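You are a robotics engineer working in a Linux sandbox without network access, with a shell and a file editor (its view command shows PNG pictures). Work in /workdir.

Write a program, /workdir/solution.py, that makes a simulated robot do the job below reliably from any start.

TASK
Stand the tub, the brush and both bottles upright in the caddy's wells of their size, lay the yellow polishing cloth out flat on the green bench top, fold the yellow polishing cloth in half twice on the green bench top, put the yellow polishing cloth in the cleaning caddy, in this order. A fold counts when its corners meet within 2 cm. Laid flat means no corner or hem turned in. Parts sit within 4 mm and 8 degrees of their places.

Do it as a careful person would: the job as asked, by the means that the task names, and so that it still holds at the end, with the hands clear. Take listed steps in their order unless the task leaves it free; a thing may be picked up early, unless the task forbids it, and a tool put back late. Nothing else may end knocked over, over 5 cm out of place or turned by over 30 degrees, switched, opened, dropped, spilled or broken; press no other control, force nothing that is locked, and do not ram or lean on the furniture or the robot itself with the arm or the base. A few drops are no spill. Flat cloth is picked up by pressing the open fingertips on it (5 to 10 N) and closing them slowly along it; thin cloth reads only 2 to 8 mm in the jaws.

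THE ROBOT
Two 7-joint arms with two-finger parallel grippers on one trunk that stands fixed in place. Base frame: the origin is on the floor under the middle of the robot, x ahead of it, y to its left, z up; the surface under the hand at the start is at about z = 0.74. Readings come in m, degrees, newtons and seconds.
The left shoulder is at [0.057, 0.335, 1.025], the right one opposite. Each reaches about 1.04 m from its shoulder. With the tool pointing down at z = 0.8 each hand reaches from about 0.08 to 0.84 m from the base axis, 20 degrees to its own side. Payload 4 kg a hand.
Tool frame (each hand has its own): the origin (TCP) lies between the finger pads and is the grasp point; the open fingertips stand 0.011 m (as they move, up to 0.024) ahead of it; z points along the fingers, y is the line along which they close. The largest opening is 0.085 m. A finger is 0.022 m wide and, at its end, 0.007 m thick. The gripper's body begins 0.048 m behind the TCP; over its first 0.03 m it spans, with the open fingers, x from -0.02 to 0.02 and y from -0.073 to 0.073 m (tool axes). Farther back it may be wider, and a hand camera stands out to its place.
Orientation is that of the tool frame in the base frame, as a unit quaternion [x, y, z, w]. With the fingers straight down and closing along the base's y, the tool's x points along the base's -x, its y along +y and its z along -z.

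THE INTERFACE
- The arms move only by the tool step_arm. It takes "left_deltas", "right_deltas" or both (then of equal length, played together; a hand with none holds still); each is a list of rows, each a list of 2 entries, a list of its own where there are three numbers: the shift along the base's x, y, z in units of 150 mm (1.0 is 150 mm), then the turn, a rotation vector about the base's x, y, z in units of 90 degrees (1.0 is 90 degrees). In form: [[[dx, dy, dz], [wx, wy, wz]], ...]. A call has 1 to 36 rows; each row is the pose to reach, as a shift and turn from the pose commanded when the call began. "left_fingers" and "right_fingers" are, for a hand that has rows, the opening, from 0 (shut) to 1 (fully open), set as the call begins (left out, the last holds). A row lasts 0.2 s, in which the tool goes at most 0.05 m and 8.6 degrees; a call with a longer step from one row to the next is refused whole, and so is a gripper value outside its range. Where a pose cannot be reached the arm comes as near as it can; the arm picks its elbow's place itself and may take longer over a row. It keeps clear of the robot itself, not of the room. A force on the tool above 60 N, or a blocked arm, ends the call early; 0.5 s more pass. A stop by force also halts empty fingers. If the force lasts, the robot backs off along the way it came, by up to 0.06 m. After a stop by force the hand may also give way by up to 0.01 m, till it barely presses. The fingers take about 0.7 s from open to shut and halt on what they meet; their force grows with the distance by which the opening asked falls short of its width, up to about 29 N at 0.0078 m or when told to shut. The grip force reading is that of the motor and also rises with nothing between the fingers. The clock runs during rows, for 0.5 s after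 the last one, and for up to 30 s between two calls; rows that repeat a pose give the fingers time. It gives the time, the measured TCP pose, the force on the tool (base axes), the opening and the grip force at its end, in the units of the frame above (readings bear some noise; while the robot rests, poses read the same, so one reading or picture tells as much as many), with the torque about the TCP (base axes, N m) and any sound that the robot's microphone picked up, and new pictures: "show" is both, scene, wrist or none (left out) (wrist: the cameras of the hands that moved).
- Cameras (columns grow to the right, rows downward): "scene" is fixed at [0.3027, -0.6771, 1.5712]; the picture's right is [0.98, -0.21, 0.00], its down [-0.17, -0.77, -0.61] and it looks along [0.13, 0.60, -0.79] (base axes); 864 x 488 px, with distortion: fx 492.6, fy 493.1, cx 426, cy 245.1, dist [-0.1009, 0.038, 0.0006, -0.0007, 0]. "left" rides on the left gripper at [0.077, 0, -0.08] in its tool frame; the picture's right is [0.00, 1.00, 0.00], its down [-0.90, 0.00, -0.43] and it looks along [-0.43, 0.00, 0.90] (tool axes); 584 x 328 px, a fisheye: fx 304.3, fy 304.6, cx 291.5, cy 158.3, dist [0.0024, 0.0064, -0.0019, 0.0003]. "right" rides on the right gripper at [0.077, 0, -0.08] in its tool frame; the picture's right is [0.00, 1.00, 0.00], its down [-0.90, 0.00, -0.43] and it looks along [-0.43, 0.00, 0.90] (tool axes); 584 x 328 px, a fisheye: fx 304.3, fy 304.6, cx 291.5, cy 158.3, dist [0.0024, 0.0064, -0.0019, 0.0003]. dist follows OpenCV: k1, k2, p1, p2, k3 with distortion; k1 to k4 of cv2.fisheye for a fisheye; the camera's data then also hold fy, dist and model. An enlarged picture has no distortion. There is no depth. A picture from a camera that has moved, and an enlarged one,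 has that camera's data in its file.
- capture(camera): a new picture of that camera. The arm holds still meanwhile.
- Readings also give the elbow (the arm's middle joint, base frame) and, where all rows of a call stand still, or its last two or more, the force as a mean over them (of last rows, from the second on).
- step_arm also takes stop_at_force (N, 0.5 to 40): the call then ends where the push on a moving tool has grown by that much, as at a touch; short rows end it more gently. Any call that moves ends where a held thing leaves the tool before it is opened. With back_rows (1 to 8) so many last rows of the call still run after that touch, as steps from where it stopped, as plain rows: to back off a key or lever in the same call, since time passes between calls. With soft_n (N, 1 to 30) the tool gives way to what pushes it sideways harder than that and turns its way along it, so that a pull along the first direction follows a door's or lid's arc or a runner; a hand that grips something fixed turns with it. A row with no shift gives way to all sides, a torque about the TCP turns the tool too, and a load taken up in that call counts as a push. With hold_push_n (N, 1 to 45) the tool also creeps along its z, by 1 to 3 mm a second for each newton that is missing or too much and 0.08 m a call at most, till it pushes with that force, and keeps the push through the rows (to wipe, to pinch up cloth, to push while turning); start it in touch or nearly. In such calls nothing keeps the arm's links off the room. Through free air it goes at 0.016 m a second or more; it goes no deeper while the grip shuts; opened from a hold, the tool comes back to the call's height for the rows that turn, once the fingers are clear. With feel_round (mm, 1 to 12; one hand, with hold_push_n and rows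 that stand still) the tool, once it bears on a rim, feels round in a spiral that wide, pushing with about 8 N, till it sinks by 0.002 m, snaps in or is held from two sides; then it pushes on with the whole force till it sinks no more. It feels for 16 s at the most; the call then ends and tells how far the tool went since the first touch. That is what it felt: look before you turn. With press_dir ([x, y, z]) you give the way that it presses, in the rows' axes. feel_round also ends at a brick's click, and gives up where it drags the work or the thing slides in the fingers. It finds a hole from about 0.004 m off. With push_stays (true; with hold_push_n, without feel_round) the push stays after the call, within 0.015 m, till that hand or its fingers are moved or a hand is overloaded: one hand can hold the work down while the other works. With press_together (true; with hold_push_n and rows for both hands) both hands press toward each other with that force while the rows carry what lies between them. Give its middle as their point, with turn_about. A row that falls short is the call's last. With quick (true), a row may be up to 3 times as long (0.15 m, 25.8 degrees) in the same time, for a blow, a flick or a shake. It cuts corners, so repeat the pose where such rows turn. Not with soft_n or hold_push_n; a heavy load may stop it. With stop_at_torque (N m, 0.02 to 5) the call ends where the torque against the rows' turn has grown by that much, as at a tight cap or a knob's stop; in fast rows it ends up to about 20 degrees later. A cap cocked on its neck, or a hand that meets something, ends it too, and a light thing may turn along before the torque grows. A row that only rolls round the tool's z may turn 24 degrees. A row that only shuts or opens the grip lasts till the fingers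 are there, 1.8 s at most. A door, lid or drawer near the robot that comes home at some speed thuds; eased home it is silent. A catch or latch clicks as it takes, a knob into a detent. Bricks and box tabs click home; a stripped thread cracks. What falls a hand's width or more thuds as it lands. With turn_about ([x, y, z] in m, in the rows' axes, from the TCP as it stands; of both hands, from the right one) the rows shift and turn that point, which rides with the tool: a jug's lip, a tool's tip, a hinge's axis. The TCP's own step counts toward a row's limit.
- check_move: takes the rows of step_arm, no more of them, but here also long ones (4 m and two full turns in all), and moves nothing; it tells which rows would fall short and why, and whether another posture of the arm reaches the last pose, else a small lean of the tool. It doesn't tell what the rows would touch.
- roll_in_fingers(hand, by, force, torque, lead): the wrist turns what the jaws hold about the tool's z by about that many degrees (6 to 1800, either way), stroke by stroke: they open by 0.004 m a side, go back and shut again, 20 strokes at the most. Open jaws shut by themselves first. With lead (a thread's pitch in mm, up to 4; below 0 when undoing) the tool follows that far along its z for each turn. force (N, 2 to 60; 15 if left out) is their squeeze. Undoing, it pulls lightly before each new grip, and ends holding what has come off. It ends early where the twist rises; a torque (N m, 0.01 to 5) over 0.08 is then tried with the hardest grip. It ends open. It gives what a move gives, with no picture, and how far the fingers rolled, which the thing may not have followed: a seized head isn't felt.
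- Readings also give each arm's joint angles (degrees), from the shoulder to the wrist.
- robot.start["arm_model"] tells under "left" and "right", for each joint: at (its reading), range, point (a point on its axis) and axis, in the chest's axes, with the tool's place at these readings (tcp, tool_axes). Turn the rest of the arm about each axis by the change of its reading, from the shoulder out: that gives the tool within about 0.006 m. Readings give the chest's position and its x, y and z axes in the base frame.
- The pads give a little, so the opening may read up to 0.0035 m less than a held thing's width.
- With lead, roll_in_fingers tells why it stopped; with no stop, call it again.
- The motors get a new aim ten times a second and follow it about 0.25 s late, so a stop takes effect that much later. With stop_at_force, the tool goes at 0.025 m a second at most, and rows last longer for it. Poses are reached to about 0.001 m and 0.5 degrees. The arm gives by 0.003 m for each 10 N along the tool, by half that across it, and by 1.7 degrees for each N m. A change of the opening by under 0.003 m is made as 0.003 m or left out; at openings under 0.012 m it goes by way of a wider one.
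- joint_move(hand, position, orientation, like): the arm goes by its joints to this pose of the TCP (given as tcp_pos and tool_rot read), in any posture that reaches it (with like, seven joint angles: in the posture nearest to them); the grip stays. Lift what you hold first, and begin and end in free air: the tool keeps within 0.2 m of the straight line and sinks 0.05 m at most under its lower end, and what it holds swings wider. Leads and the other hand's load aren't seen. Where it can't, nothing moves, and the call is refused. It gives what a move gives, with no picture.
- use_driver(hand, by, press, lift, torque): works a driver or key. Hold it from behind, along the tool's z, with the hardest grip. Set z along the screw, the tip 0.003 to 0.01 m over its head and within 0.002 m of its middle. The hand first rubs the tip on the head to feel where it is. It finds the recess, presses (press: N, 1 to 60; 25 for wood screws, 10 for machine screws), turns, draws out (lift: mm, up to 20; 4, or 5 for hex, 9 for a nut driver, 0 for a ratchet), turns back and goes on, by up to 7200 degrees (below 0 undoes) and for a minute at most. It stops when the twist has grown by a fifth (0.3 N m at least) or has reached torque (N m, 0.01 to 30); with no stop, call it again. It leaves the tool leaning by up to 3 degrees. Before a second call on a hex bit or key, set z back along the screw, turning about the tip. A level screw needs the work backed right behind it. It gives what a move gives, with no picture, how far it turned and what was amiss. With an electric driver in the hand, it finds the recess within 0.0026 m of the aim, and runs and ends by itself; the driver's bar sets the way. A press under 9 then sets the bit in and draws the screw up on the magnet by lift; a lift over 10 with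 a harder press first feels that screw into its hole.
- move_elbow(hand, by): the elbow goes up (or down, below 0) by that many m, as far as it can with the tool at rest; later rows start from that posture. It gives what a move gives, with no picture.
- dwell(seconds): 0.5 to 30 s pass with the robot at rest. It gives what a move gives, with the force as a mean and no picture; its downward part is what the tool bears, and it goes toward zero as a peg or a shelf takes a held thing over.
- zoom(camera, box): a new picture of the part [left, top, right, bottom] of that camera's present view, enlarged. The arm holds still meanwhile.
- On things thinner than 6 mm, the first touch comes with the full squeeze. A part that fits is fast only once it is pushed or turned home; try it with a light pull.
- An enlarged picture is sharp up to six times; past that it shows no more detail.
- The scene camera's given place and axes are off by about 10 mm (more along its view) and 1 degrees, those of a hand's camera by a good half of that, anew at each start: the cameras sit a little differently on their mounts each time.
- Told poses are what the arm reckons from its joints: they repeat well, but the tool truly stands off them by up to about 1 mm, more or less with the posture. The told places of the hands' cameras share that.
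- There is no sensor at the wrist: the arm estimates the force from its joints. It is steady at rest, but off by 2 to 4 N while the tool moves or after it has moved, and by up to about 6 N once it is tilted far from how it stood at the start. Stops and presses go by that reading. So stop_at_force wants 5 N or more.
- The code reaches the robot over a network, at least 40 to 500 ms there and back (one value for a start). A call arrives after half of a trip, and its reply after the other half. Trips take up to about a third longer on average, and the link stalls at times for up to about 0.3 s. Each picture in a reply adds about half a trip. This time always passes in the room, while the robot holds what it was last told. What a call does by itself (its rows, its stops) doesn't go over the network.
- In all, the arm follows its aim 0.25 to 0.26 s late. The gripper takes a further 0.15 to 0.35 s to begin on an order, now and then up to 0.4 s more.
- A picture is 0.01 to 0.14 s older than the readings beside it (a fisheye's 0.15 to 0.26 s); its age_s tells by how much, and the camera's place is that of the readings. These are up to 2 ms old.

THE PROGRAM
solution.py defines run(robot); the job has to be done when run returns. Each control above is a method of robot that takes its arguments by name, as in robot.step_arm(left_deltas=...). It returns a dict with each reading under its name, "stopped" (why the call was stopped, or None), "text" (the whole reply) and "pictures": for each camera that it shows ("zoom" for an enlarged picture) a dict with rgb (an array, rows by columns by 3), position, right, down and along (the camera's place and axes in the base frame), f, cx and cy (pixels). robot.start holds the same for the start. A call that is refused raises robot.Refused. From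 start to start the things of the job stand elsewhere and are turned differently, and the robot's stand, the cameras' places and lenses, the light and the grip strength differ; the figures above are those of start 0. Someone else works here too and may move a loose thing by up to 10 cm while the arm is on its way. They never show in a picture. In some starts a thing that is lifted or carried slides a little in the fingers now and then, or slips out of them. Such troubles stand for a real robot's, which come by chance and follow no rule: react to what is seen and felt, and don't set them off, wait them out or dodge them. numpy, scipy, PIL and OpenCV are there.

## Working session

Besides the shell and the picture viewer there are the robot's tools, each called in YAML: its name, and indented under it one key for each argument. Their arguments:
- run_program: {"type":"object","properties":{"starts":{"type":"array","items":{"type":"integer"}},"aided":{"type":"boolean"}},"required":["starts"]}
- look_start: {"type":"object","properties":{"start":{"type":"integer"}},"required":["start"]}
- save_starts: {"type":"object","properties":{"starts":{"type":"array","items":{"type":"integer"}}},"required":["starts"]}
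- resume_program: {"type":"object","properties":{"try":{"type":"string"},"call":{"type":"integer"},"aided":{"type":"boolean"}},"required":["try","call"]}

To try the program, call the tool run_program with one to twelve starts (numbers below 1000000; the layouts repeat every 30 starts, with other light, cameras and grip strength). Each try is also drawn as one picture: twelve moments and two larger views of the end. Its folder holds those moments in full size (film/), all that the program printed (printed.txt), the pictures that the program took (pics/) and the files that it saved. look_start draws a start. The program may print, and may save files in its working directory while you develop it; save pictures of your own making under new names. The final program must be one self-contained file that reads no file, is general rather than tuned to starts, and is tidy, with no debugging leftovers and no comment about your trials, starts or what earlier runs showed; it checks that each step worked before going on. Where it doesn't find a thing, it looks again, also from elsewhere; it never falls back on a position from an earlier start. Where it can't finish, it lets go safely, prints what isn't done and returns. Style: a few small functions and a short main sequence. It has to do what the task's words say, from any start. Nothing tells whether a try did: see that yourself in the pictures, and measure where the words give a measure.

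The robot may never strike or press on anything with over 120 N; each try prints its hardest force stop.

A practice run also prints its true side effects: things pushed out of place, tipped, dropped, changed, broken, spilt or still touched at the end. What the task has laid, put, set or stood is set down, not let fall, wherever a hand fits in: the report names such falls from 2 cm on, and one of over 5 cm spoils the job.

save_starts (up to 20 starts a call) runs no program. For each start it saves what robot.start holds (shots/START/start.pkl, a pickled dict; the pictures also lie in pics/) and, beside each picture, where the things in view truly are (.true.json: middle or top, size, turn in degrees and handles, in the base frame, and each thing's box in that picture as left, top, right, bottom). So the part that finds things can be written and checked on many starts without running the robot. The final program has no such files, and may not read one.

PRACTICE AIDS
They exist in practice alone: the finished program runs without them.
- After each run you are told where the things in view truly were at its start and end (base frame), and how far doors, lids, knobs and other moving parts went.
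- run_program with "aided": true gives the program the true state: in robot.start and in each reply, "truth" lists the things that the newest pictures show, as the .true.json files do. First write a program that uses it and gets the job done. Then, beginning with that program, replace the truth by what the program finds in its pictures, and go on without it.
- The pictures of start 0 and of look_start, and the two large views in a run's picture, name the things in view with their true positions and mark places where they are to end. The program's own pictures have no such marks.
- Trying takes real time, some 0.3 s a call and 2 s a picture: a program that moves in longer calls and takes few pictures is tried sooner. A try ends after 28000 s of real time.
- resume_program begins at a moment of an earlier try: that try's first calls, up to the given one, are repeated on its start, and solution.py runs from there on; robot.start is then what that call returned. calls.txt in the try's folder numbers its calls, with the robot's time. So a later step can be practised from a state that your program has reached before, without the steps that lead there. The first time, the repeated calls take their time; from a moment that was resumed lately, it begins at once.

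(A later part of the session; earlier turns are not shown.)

```bash
cd /workdir; wc -l src/*.py dev/common.py dev/e28.py
```

```text
   73 src/a_head.py
  215 src/b_pic.py
  136 src/c_rig.py
  142 src/d_items.py
   76 src/e_outline.py
  297 src/f_cloth.py
   19 src/z_main.py
   96 dev/common.py
  110 dev/e28.py
 1164 total
```

```bash
cd /workdir; cat src/a_head.py src/b_pic.py src/c_rig.py
```

```text
"""Stow four items in the caddy's wells, then spread, fold and stow the polishing cloth."""
from contextlib import suppress
from functools import cached_property
from itertools import combinations, product
from typing import NamedTuple

import cv2
import numpy as np
from scipy.ndimage import gaussian_filter1d, minimum_filter1d
from scipy.optimize import least_squares
from scipy.spatial.transform import Rotation


class Item(NamedTuple):
    name: str
    radius: float
    height: float
    body: float         # height of the coloured part
    well: float         # place of its well along the caddy's row


TUB = Item("tub", 0.0216, 0.072, 0.072, 0.0755)
SPRAY = Item("spray bottle", 0.0162, 0.096, 0.072, 0.0115)
BRUSH = Item("brush", 0.0121, 0.073, 0.042, -0.0425)
DROPPER = Item("dropper bottle", 0.0097, 0.070, 0.046, -0.0885)
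ITEMS = (TUB, DROPPER, BRUSH, SPRAY)  # the tallest goes last, so that it is in no one's way

BENCH = 0.74                    # height of the bench top
FLOOR = BENCH + 0.004           # floor of the tray, the wells and the compartment
RIM = BENCH + 0.028             # top of the caddy
CADDY = np.array([0.216, 0.292])  # along and across the row of wells
PLAY = 0.0011                   # by which a well's radius exceeds its item's
SIDE = 0.31                     # of the square cloth
COLOURS = {"bench": (143, 165, 125), "grey": (105, 98, 90), "wood": (150, 115, 85), "cloth": (215, 165, 55),
           TUB.name: (78, 115, 80), SPRAY.name: (70, 92, 115), BRUSH.name: (142, 66, 54), DROPPER.name: (180, 106, 46)}

HANDS = ("left", "right")
OTHER = {"left": "right", "right": "left"}
SHOULDER = {"left": np.array([0.057, 0.335, 1.025]), "right": np.array([0.057, -0.335, 1.025])}
OPEN = 0.085                    # largest opening of the jaws
TIP = 0.024                     # from the TCP to the shut fingertips


class Trouble(Exception):
    """A step did not work."""


# ---------------------------------------------------------------- plane geometry

def unit(degrees):
    return np.array([np.cos(np.radians(degrees)), np.sin(np.radians(degrees))])


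def azimuth(v):
    return np.degrees(np.arctan2(v[1], v[0]))


def norm(v):
    return np.linalg.norm(v, axis=-1)


def direction(v):
    return v / norm(v)


def across(v):
    return np.array([-v[1], v[0]])


def nearest(angle, to, period=180):
    return (angle - to + period / 2) % period - period / 2 + to


# ---------------------------------------------------------------- pictures

class Picture:
    """A hand camera's picture, colour-balanced on the bench, with its mount's error taken out."""

    def __init__(self, raw, mount=np.zeros(6), gap=OPEN):
        self.raw = raw
        told = np.array([raw["right"], raw["down"], raw["along"]]).T
        self.position = raw["position"] + told @ mount[:3]
        self.axes = told @ Rotation.from_rotvec(mount[3:]).as_matrix()
        self.matrix = np.array([[raw["f"], 0, raw["cx"]], [0, raw["fy"], raw["cy"]], [0, 0, 1]])
        self.dist = np.array(raw["dist"], float)
        self.gap = gap

    @cached_property
    def rgb(self):
        rgb = cv2.GaussianBlur(self.raw["rgb"], (0, 0), 0.7)
        hsv = cv2.cvtColor(rgb, cv2.COLOR_RGB2HSV)
        bench = cv2.inRange(hsv, (33, 30, 90), (68, 90, 255)) > 0
        gain = COLOURS["bench"] / np.median(rgb[bench], axis=0) if bench.sum() > 2000 else 1
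        return (rgb * gain).astype(np.float32)

    @cached_property
    def labels(self):
        tints = np.diff(np.log(self.rgb + 8))[:, :, None] - np.diff(np.log(np.array(list(COLOURS.values())) + 8))
        return norm(tints).argmin(axis=2)

    def mask(self, colour):
        """1 where that is the nearest of the known colours."""
        return (self.labels == list(COLOURS).index(colour)) * self.clear

    @cached_property
    def clear(self):
        """1 where the fingers hide nothing."""
        rows, columns = np.indices(self.rgb.shape[:2])
        beyond_pad = np.abs(columns - self.raw["cx"]) - 1200 * self.gap
        finger = (rows > 198) & (beyond_pad > -14) & (beyond_pad < 38 + 1.2 * np.maximum(rows - 228, 0))
        return np.float32(~finger & ((rows < 272) | (beyond_pad < -14)))

    @cached_property
    def over_bench(self):
        """1 within the bench top's outline."""
        bench = cv2.findNonZero(cv2.erode(self.mask("bench"), np.ones((9, 9))))
        inside = np.zeros_like(self.clear)
        if bench is not None:
            cv2.fillConvexPoly(inside, cv2.convexHull(bench), 1)
        return cv2.dilate(inside, np.ones((31, 31)))

    def pixel(self, points):
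        q = (points - self.position) @ self.axes
        off = norm(q[..., :2]) + 1e-12
        angle = np.arctan2(off, q[..., 2])
        bent = angle * (1 + sum(k * angle ** (2 * n + 2) for n, k in enumerate(self.dist)))
        return q[..., :2] * (bent / off)[..., None] * np.diag(self.matrix)[:2] + self.matrix[:2, 2]

    def ray(self, pixels):
        pixels = np.asarray(pixels, float)
        flat = cv2.fisheye.undistortPoints(pixels.reshape(-1, 1, 2), self.matrix, self.dist)[:, 0]
        return (np.c_[flat, np.ones(len(flat))] @ self.axes.T).reshape(*pixels.shape[:-1], 3)

    def on_level(self, pixels, z):
        ray = self.ray(pixels)
        return self.position[:2] + ray[..., :2] * (z - self.position[2]) / ray[..., 2:]

    def sample(self, image, xy, z):
        """The image's values at a 2-D array of points on the level z."""
        uv = self.pixel(np.dstack([xy, np.full(xy.shape[:2], z)])).astype(np.float32)
        return cv2.remap(image, uv[..., 0], uv[..., 1], cv2.INTER_LINEAR)


def grid(centre, half, step):
    """Points of a square patch: rows run along x, columns along y."""
    ticks = np.arange(-round(half / step), round(half / step) + 1) * step
    return np.dstack(np.meshgrid(ticks, ticks, indexing="ij")) + centre


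def peak(scores):
    return np.unravel_index(np.argmax(scores), scores.shape)


class Caddy(NamedTuple):
    centre: np.ndarray
    turn: float                 # azimuth of the row of wells, which lies to the right

    def place(self, along, left):
        return self.centre + along * unit(self.turn) + left * unit(self.turn + 90)

    def well(self, item):
        return self.place(item.well, -0.11)


def find_caddy(picture, facing=0):
    """The dark rectangle of the caddy's size, turned about that way, or None."""
    points = grid(np.array([0.5, 0.1]), 0.5, 0.004)
    dark = picture.sample(picture.mask("grey") * (picture.rgb[..., 1] < 140), points, RIM)
    bench = picture.sample(picture.mask("bench"), points, RIM)
    best = (0.7, None)
    for turn in np.arange(-90, 90, 2.0):
        local = np.abs(grid(0, 0.21, 0.004) @ np.array([unit(turn), unit(turn + 90)]).T)
        outside = (local - CADDY / 2).max(axis=2)
        body, border = np.float32(outside < 0), np.float32((outside > 0) & (outside < 0.02))
        scores = cv2.filter2D(dark - bench, -1, body / body.sum())
        scores += cv2.filter2D(bench - dark, -1, border / border.sum()) / 2
        if scores.max() > best[0]:
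            best = (scores.max(), Caddy(points[peak(scores)], nearest(turn, facing)))
    return best[1]


def find_well(picture, radius, near, reach):
    """Centre of the dark disc of this radius within reach of a point, and how clear it is."""
    shade = np.log(picture.rgb.mean(axis=2) + 10)
    spokes = np.array([unit(a) for a in range(0, 360, 10)])

    def at(image, centres, radii):
        points = centres[:, None, None] + spokes[:, None] * radii[:, None]
        return picture.sample(image, points.reshape(len(centres), -1, 2), RIM).reshape(points.shape[:3])

    centres = grid(near, reach, 0.001).reshape(-1, 2)
    ring = radius + np.array([-0.0012, 0.0015])
    step = np.diff(at(shade, centres, ring))[..., 0] * (at(picture.clear, centres, ring).min(axis=2) > 0.99)
    scores = np.clip(step, -0.15, 0.15).mean(axis=1) / 0.15
    centre = centres[np.argmax(scores)]

    radii = radius + np.arange(-0.003, 0.003, 0.0002)
    slope = np.diff(at(np.exp(shade), centre[None], radii)[0])
    edge = np.clip(slope - slope.max(axis=1, keepdims=True) / 2, 0, None) + 1e-9
    rim = centre + spokes * (edge @ (radii[1:] - 0.0001) / edge.sum(axis=1))[:, None]
    weight = np.clip(step[np.argmax(scores)] / 0.15, 0, 1)
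    fit = least_squares(lambda p: weight * (norm(rim - p[:2]) - p[2]), [*centre, radius], loss="cauchy", f_scale=0.0004)
    return fit.x[:2], scores.max()


def find_empty_caddy(picture):
    """The caddy, turned so that its four empty wells are where they belong, or None."""
    found = find_caddy(picture)
    for caddy in (found, found._replace(turn=found.turn + 180)) if found else ():
        if all(find_well(picture, item.radius + PLAY, caddy.well(item), 0.018)[1] > 0.6 for item in ITEMS):
            return caddy


def fit_mount(sightings):
    """The camera mount's error that agrees best with (picture, item, pixel) sightings of wells, and the misfit."""
    def misfit(p):
        wells = dict(zip(ITEMS, p[6:].reshape(-1, 2)))
        errors = [Picture(raw, p[:6]).pixel(np.r_[wells[item], RIM]) - pixel for raw, item, pixel in sightings]
        return np.r_[np.ravel(errors) / 0.3, p[:3] / 0.005, p[3:6] / 0.01]

    guess = {item: Picture(raw).on_level(pixel, RIM) for raw, item, pixel in sightings}
    fit = least_squares(misfit, np.r_[np.zeros(6), np.ravel([guess[item] for item in ITEMS])], loss="soft_l1", x_scale=0.01)
    return fit.x[:6], 0.3 * np.abs(fit.fun[:-6]).max()


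def largest_blob(mask):
    count, labels, stats, _ = cv2.connectedComponentsWithStats(mask.astype(np.uint8))
    return labels == (1 + np.argmax(stats[1:, cv2.CC_STAT_AREA]) if count > 1 else -1)


def silhouette(picture, item, foot, axis=(0, 0, 1), sunk=0):
    """Mask of the item's coloured part, were its foot there, its axis that way and so much of it hidden."""
    turn = Rotation.align_vectors([axis], [(0, 0, 1)])[0]
    rims = [(*(item.radius * unit(a)), z) for a in range(0, 360, 20) for z in (sunk, item.body)]
    hull = cv2.convexHull(np.int32(picture.pixel(foot + turn.apply(rims)) * 16))
    return cv2.fillConvexPoly(np.zeros(picture.clear.shape, np.uint8), hull, 1, shift=4) > 0


def item_mask(picture, item):
    mask = picture.mask(item.name) * picture.over_bench
    cloth = largest_blob(picture.mask("cloth"))
    if cloth.sum() > 300:
        mask *= cv2.morphologyEx(np.uint8(cloth), cv2.MORPH_CLOSE, np.ones((15, 15))) == 0
    return largest_blob(cv2.morphologyEx(mask, cv2.MORPH_OPEN, np.ones((3, 3))))


def spot_item(picture, item):
    """Rough place of the item, or None."""
    rows, columns = np.nonzero(item_mask(picture, item))
    if len(rows) > 25:
        xy = picture.on_level([columns.mean(), rows.mean()], FLOOR + item.body / 2)
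        expected = (2 * item.radius * picture.raw["f"] / norm(picture.position - np.r_[xy, FLOOR])) ** 2
        return xy if len(rows) > 0.25 * expected else None


def sight_item(picture, item, near, low=FLOOR + 0.008):
    """The vertical plane through the camera and a standing item's axis, as (normal, offset)."""
    normal = across(direction(near - picture.position[:2]))
    offsets = np.arange(-0.04, 0.04, 0.0001)
    line = (near + offsets[:, None] * normal)[None]
    profile = np.mean([picture.sample(picture.rgb, line, z)[0] for z in low + np.arange(0, 0.025, 0.002)], axis=0)
    chroma = np.log(profile + 20)
    chroma -= 0.7 * chroma.mean(axis=1, keepdims=True)
    edge = norm(np.gradient(cv2.GaussianBlur(chroma, (1, 0), 0, sigmaY=5), axis=0))
    half = round(item.radius / 0.0001)
    pairs = np.sqrt(edge[:-2 * half] * edge[2 * half:]) * (np.abs(offsets[half:-half]) < 0.008)
    middle = np.argmax(pairs) + half
    flanks = [at - 10 + np.argmax(edge[at - 10:at + 11]) for at in (middle - half, middle + half)]
    return normal, normal @ near + offsets[flanks].mean()


def overlap(picture, item, foot, axis=(0, 0, 1)):
    seen, model = item_mask(picture, item), silhouette(picture, item, foot, axis)
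    return (seen & model).sum() / max((seen | model).sum(), 1)


def stands_in_well(picture, item, caddy):
    expected = silhouette(picture, item, np.r_[caddy.well(item), FLOOR], sunk=RIM - FLOOR)
    print("RESULT   in well", item.name, "%.2f" % (picture.mask(item.name)[expected].sum() / expected.sum()))  # DEV
    return picture.mask(item.name)[expected].sum() > 0.25 * expected.sum()


def measure_slide(picture, item, foot):
    """How far below that place the foot of the held item is, from the end that shows beyond the fingertips."""
    votes = 2 * picture.mask(item.name)[:195] - 1
    return max(np.arange(-0.004, 0.045, 0.001), key=lambda slide: votes[silhouette(picture, item, foot - [0, 0, slide])[:195]].sum())


# ---------------------------------------------------------------- arms
# A pose is [x, y, z, heading, pitch, roll] of the shut fingertips, in m and degrees. The heading is
# the azimuth of the camera's side; pitch leans the fingers toward it, roll to the left of it.

UP = np.array([0, 0, 1.0, 0, 0, 0])
DOWN = Rotation.from_euler("x", np.pi)
ELBOW_OUT = [-15, 35, -40, 90, 25, 70, 0]
PARK = {"left": np.array([0.45, 0.5, 1.02, 0, 0, 0]), "right": np.array([0.45, -0.5, 1.02, 0, 0, 0])}


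def pose(xy, z, heading=0.0, pitch=0.0, roll=0.0):
    return np.array([*xy, z, heading, pitch, roll], float)


def rotation(q):
    return Rotation.from_euler("ZXY", [q[3], q[5], -q[4]], degrees=True) * DOWN


def tcp(q):
    return q[:3] - rotation(q).apply([0, 0, TIP])


def leaned(q, lean):
    """The pose with its fingers leaned further by a horizontal vector, in degrees."""
    return q + [0, 0, 0, 0, np.dot(lean, unit(q[3])), np.dot(lean, unit(q[3] + 90))]


def in_reach(hand, q):
    wrist = q[:3] - rotation(q).apply([0, 0, 0.3335])
    return 0.27 <= norm(wrist - SHOULDER[hand]) <= 0.708


def easy_heading(hand, xy):
    """The heading at which the wrist's last joint is in the middle of its range."""
    return azimuth(xy - SHOULDER[hand][:2]) + (-25 if hand == "left" else 25)


LEANS = sorted(np.arange(-45, 45.1, 0.5), key=abs)


def reachable(hand, q, level=False):
    """The pose, leaned as little as the arm needs; with level, both fingertips stay equally high."""
    along = unit(q[3]) if level else direction(q[:2] - SHOULDER[hand][:2])
    return next((t for t in (leaned(q, a * along) for a in LEANS) if in_reach(hand, t)), q)


def viewpoint(hand, xy, distance, heading=0.0, pitch=17.5):
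    """A pose from which the hand's camera sees a place on the bench, clear of the fingers."""
    for lean in LEANS:
        q = leaned(pose((0, 0), 0, heading, pitch), lean * direction(xy - SHOULDER[hand][:2]))
        q[:3] = np.r_[xy, BENCH] - rotation(q).apply(distance * np.array([-0.3, 0, 0.954]) + [0.077, 0, -0.08 - TIP])
        if in_reach(hand, q):
            break
    return q


class Rig:
    """The robot, moved through poses, and what it knows of the bench."""

    def __init__(self, robot):
        self.robot = robot
        self.pose = {hand: np.zeros(6) for hand in HANDS}
        self.mount = {hand: np.zeros(6) for hand in HANDS}
        self.picture = self.caddy = None
        self.spot = np.array([0.49, -0.2])  # middle of the free place for the cloth
        self.spreads = 0
        self.note(robot.start)

    def note(self, reply):
        self.reply = reply
        for hand in HANDS:
            turn = Rotation.from_quat(reply[hand + "_tool_rot"])
            heading, roll, pitch = (turn * DOWN).as_euler("ZXY", degrees=True)
            tip = reply[hand + "_tcp_pos"] + turn.apply([0, 0, TIP])
            self.pose[hand] = np.array([*tip, nearest(heading, self.pose[hand][3], 360), -pitch, roll])

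    def gap(self, hand):
        return self.reply[hand + "_finger_gap"]

    def pace(self, ways, step):
        """Evenly paced poses along each hand's way, as many for each hand."""
        ways = {hand: np.vstack([self.pose[hand], way]) for hand, way in ways.items()}
        legs = np.diff(list(ways.values()), axis=1)
        counts = np.ceil(np.maximum(norm(legs[..., :3]) / step, norm(legs[..., 3:]) / 5.5).max(axis=0) + 1e-6)
        return {hand: [q for a, b, n in zip(way, way[1:], counts) for q in np.linspace(a, b, int(n) + 1)[1:]] for hand, way in ways.items()}

    def move(self, ways, gap=None, step=0.04, wait=0, **options):
        """Take hands through their poses together. Tells whether a move with stop_at_force met something."""
        ways = {hand: [q if np.array_equal(q, self.pose[hand]) else reachable(hand, q) for q in way] for hand, way in self.pace(ways, step).items()}
        rows = {hand: way + way[-1:] * wait for hand, way in self.pace(ways, 0.046).items()}
        for first in range(0, len(next(iter(rows.values()))), 36):
            for hand, way in rows.items():
                start, part = self.pose[hand], way[first:first + 36]
                turns = [(rotation(q) * rotation(start).inv()).as_rotvec() / (np.pi / 2) for q in part]
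                options[hand + "_deltas"] = [[list((tcp(q) - tcp(start)) / 0.15), list(w)] for q, w in zip(part, turns)]
                if gap is not None:
                    options[hand + "_fingers"] = min(gap / OPEN, 1.0)
                self.pose[hand] = part[-1]
            self.note(self.robot.step_arm(**options))
            if self.reply["stopped"] and "stop_at_force" in options:
                return True
            if self.reply["stopped"] or "out of reach" in self.reply["text"]:
                raise Trouble(self.reply["stopped"] or "a pose was out of reach")
        return False

    def shift(self, hands, by=(0, 0, 0), **options):
        return self.move({hand: self.pose[hand] + [*by, 0, 0, 0] for hand in hands}, **options)

    def rise(self, hands=HANDS, z=0.93):
        low = [hand for hand in hands if self.pose[hand][2] < z - 0.005]
        if low:
            self.move({hand: self.pose[hand] + (z - self.pose[hand][2]) * UP for hand in low})

    def swing(self, hand, q):
        """Go to a pose in free air by the joints, which unwinds the arm's posture."""
        self.rise([hand])
        try:
            reply = self.robot.joint_move(hand=hand, position=list(tcp(q)), orientation=list(rotation(q).as_quat()), like=ELBOW_OUT)
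        except self.robot.Refused:
            return self.move({hand: q})
        self.pose[hand] = q
        self.note(reply)

    def park(self, hand):
        if norm(self.pose[hand][:3] - PARK[hand][:3]) > 0.02:
            self.swing(hand, PARK[hand])

    def look(self, hand, q=None, wait=1, **options):
        """The picture of the hand's camera, from that pose if one is given."""
        if q is not None:
            with suppress(Trouble):
                self.move({hand: q}, wait=wait, **options)
        self.picture = Picture(self.robot.capture(camera=hand)["pictures"][hand], self.mount[hand], self.gap(hand))
        return self.picture
```

```bash
cd /workdir; cat src/d_items.py src/e_outline.py
```

```text
# ---------------------------------------------------------------- the caddy and its items

GRASP_Z = RIM + 0.007           # fingertips just over the caddy's top when the item is seated
HOVER = 0.115                   # lift that clears the tallest item


def search(rig, hand, around, find, what, distance=0.52, pitch=17.5, gap=OPEN):
    """What `find` makes of the first picture in which it finds anything, trying several viewpoints."""
    rig.park(OTHER[hand])
    for shift, heading in (((0, 0), 0), ((0.1, 0), 0), ((0, -0.1), -60), ((0, 0.1), 60), ((-0.08, 0), 0), ((0.15, 0), -90)):
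        found = find(rig.look(hand, viewpoint(hand, np.add(around, shift), distance, heading, pitch), gap=gap, wait=3))
        if found is not None:
            return found
    raise Trouble(f"the {what} was not found")


def locate_caddy(rig):
    rig.caddy = search(rig, "left", rig.caddy.centre, lambda picture: find_caddy(picture, rig.caddy.turn), "caddy", gap=None)


def calibrate(rig, hand):
    """Find the hand camera's true place on its mount by seeing the empty wells from all sides."""
    for _ in range(3):
        rig.caddy = search(rig, hand, rig.caddy.centre if rig.caddy else (0.5, 0.13), find_empty_caddy, "caddy")
        sightings = []
        for distance, heading, pitch in ((0.45, 0, 17.5), (0.26, 90, 0), (0.3, 0, 17.5), (0.26, -90, 0)):
            picture = rig.look(hand, viewpoint(hand, rig.caddy.place(0, -0.11), distance, heading, pitch))
            found = {item: find_well(picture, item.radius + PLAY, rig.caddy.well(item), 0.02) for item in ITEMS}
            sightings += [(picture.raw, item, picture.pixel(np.r_[xy, RIM])) for item, (xy, score) in found.items() if score > 0.75]
        mount, misfit = fit_mount(sightings) if len(sightings) >= 14 else (None, np.inf)
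        print("RESULT mount", hand, len(sightings), mount is not None and mount * [1000, 1000, 1000, 57.3, 57.3, 57.3], misfit)  # DEV
        if misfit < 1.5:
            rig.mount[hand] = mount
            return
    raise Trouble(f"the {hand} camera could not be calibrated")


def locate_item(rig, item, heading):
    """The exact place where the item stands, from two pictures of it."""
    near = search(rig, "left", rig.caddy.centre - [0.16, 0], lambda picture: spot_item(picture, item), item.name, 0.42, -8)
    pictures, planes = [], []
    for side in (-heading, heading):
        pictures.append(rig.look("left", reachable("left", pose(near + 0.045 * unit(side), GRASP_Z + HOVER, side), True)))
        near = spot_item(pictures[-1], item)
        if near is None:
            raise Trouble(f"the {item.name} was no longer there")
        normal = across(direction(near - pictures[-1].position[:2]))
        planes.append((normal, normal @ near))
    near = np.linalg.solve(*zip(*planes))
    for _ in range(2):
        near = np.linalg.solve(*zip(*(sight_item(picture, item, near) for picture in pictures)))
    print("RESULT", item.name, near, "overlap", np.array([overlap(picture, item, np.r_[near, FLOOR]) for picture in pictures]))  # DEV
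    if min(overlap(picture, item, np.r_[near, FLOOR]) for picture in pictures) < 0.3:
        raise Trouble(f"the {item.name} was not seen standing")
    return near


def holds(rig, item):
    return abs(rig.gap("left") - 2 * item.radius) < 0.005


def grasp_item(rig, item, q):
    """Take the item that stands at that pose and lift it. Returns its foot's place relative to the fingertips."""
    rig.move({"left": [q + HOVER * UP, q + 0.07 * UP]}, gap=2 * item.radius + 0.016)
    if rig.move({"left": q}, step=0.015, stop_at_force=12):
        raise Trouble(f"the way down to the {item.name} was blocked")
    rig.move({"left": q})
    rig.shift(["left"], gap=2 * item.radius - 0.008)
    if not holds(rig, item):
        raise Trouble(f"the {item.name} was missed")
    held = rig.pose["left"].copy()
    rig.shift(["left"], [0, 0, HOVER], step=0.025)
    return np.r_[np.dot(q[:2] - held[:2], unit(held[3])) * unit(held[3]), FLOOR - held[2]]


def sight_well(rig, item, foot):
    """Hover with the item by its well. Returns the pose that seats it, allowing for a slide in the fingers."""
    q = rig.pose["left"].copy()
    for _ in range(3):
        q[:2] = rig.caddy.well(item) - foot[:2] - 0.015 * unit(q[3])
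        picture = rig.look("left", q, step=0.03)
        well, score = find_well(picture, item.radius + PLAY, rig.caddy.well(item), 0.018)
        slide = measure_slide(picture, item, rig.pose["left"][:3] + foot)
        print("RESULT   well", well - rig.caddy.well(item), score, "slide", slide)  # DEV
        if score > 0.8:
            return np.r_[well - foot[:2], FLOOR - foot[2] + slide, q[3:]]
        locate_caddy(rig)
    raise Trouble(f"the well for the {item.name} was not found")


def release_item(rig, item):
    rig.shift(["left"], gap=2 * item.radius + 0.012, wait=1)
    rig.rise(["left"], GRASP_Z + HOVER)


def insert_item(rig, item, foot):
    """Lower the held item into its well, and let go once it is down on the well's floor."""
    for attempt in range(3):
        seated = sight_well(rig, item, foot)
        rig.move({"left": [seated + 0.09 * UP, seated + 0.04 * UP]}, step=0.025)
        rig.move({"left": seated - 0.008 * UP}, step=0.005, stop_at_force=6)
        if attempt and rig.pose["left"][2] > seated[2] + 0.013:
            rig.shift(["left"], hold_push_n=10, feel_round=4, wait=2)
            rig.move({"left": np.r_[rig.pose["left"][:2], seated[2] - 0.008, seated[3:]]}, step=0.004, stop_at_force=8)
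        print("RESULT   seated", (rig.pose["left"] - seated)[:3] * 1000, rig.gap("left"))  # DEV
        if rig.pose["left"][2] < seated[2] + 0.013:
            return release_item(rig, item)
        rig.rise(["left"], seated[2] + HOVER)
    raise Trouble(f"the {item.name} did not go into its well")


def stow_item(rig, item, heading):
    """Move the item to its well; where that fails, stand it back where it was."""
    q = reachable("left", pose(locate_item(rig, item, heading), GRASP_Z, heading), True)
    try:
        insert_item(rig, item, grasp_item(rig, item, q))
    except Trouble:
        if holds(rig, item):
            rig.rise(["left"])
            rig.move({"left": [pose(q[:2], 0.93, *q[3:]), q + 0.06 * UP]})
            rig.move({"left": q - 0.012 * UP}, step=0.005, stop_at_force=6)
        release_item(rig, item)
        raise


def stow_items(rig):
    """Stow the items, with the jaws aslant to their row, until all are seen to stand in their wells."""
    missing = ITEMS
    for heading in (-45, -45, 45, -45):
        for item in missing:
            try:
                stow_item(rig, item, heading)
            except Trouble as trouble:
                print("Trying again:", trouble)
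        locate_caddy(rig)
        picture = rig.look("left", viewpoint("left", rig.caddy.place(0, -0.11), 0.34, 90, -15), gap=OPEN)
        missing = [item for item in ITEMS if not stands_in_well(picture, item, rig.caddy)]
        if not missing:
            return
    raise Trouble("not in its well: " + ", ".join(item.name for item in missing))


# ---------------------------------------------------------------- the cloth's outline

class Corner(NamedTuple):
    place: np.ndarray
    inward: np.ndarray          # along the bisector
    flaw: float                 # by how much the outline there differs from a neat corner
    index: int                  # in the outline


class Quad(NamedTuple):
    corners: np.ndarray         # anticlockwise
    flaws: np.ndarray           # the outline's largest departure from it, round each corner

    @property
    def sides(self):
        return norm(self.corners - np.roll(self.corners, 1, axis=0))

    def facing(self, degrees):
        """The corners, beginning with the two of the side that faces that way."""
        first = np.argmax((self.corners + np.roll(self.corners, -1, axis=0)) @ unit(degrees))
        return np.roll(self.corners, -first, axis=0)


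def cloth_mask(picture, scale=1):
    rgb = cv2.resize(picture.rgb, None, fx=scale, fy=scale, interpolation=cv2.INTER_CUBIC)
    yellow = np.uint8(rgb[..., 2] + 8 < 0.54 * (rgb[..., 1] + 8))
    sheen = cv2.dilate(yellow, np.ones((4 * scale + 1,) * 2)) & (rgb[..., 0] > 1.15 * rgb[..., 1])
    return largest_blob(yellow | sheen)


def trace_cloth(picture, z):
    """The cloth's outline, anticlockwise in steps of 1 mm, and whether all of it is in view; or None."""
    mask = np.uint8(cloth_mask(picture, 3))
    if mask.sum() < 9000:
        return None
    pixels = (cv2.findContours(mask, cv2.RETR_EXTERNAL, cv2.CHAIN_APPROX_NONE)[0][0][:, 0] - 1) / 3
    open_view = cv2.erode(picture.clear, np.ones((5, 5)), borderValue=0)
    points = gaussian_filter1d(picture.on_level(pixels, z), 2, axis=0, mode="wrap")
    length = np.cumsum(norm(points - np.roll(points, 1, axis=0)))
    outline = np.transpose([np.interp(np.arange(0, length[-1], 0.001), length, p, period=length[-1]) for p in points.T])
    return outline, open_view[tuple(np.int32(pixels).T[::-1])].min() > 0


def find_corners(outline, leg=20):
    """Places where two straight edges of the outline meet at about a right angle, the neatest first."""
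    steps = np.arange(-leg, leg + 1)
    pieces = (outline @ [1, 1j])[(np.arange(len(outline))[:, None] + steps) % len(outline)]
    fits = []
    for angle in (80, 90, 100, 110):
        model = 0.001 * np.abs(steps) * np.exp(-0.5j * np.radians(angle) * np.sign(steps))
        turn = np.exp(1j * np.angle(pieces @ np.conj(model - model.mean())))
        tip = pieces.mean(axis=1) - turn * model.mean()
        flaw = np.abs(pieces - tip[:, None] - turn[:, None] * model).max(axis=1) + 2e-5 * abs(angle - 90)
        fits.append([flaw, tip.real, tip.imag, turn.real, turn.imag])
    fits = np.array(fits)
    fits = fits[fits[:, 0].argmin(axis=0), :, np.arange(len(outline))]
    best = np.nonzero(fits[:, 0] == minimum_filter1d(fits[:, 0], 2 * leg, mode="wrap"))[0]
    return [Corner(fits[k, 1:3], fits[k, 3:], fits[k, 0], k) for k in best[np.argsort(fits[best, 0])] if fits[k, 0] < 0.008]


def fit_quad(outline):
    """The four straight sides that fit the outline best."""
    box = cv2.boxPoints(cv2.minAreaRect(np.float32(outline * 1000))) / 1000
    ends = np.sort([np.argmin(norm(outline - corner)) for corner in box])
    normals, offsets = [], []
    for first, count in zip(ends, np.diff(ends, append=ends[0] + len(outline))):
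        side = np.roll(outline, -first, axis=0)[count // 8:max(count * 7 // 8, 2)]
        normals.append(np.linalg.svd(side - side.mean(axis=0), full_matrices=False)[2][1])
        offsets.append(normals[-1] @ side.mean(axis=0))
    corners = np.array([np.linalg.lstsq([normals[k - 1], normals[k]], [offsets[k - 1], offsets[k]], rcond=None)[0] for k in range(4)])
    astray = np.abs(outline @ np.transpose(normals) - offsets).min(axis=1)
    distances = norm(outline[:, None] - corners)
    flaws = [astray[distances.argmin(axis=1) == k].max(initial=distances[:, k].min()) for k in range(4)]
    return Quad(corners, np.array(flaws))
```

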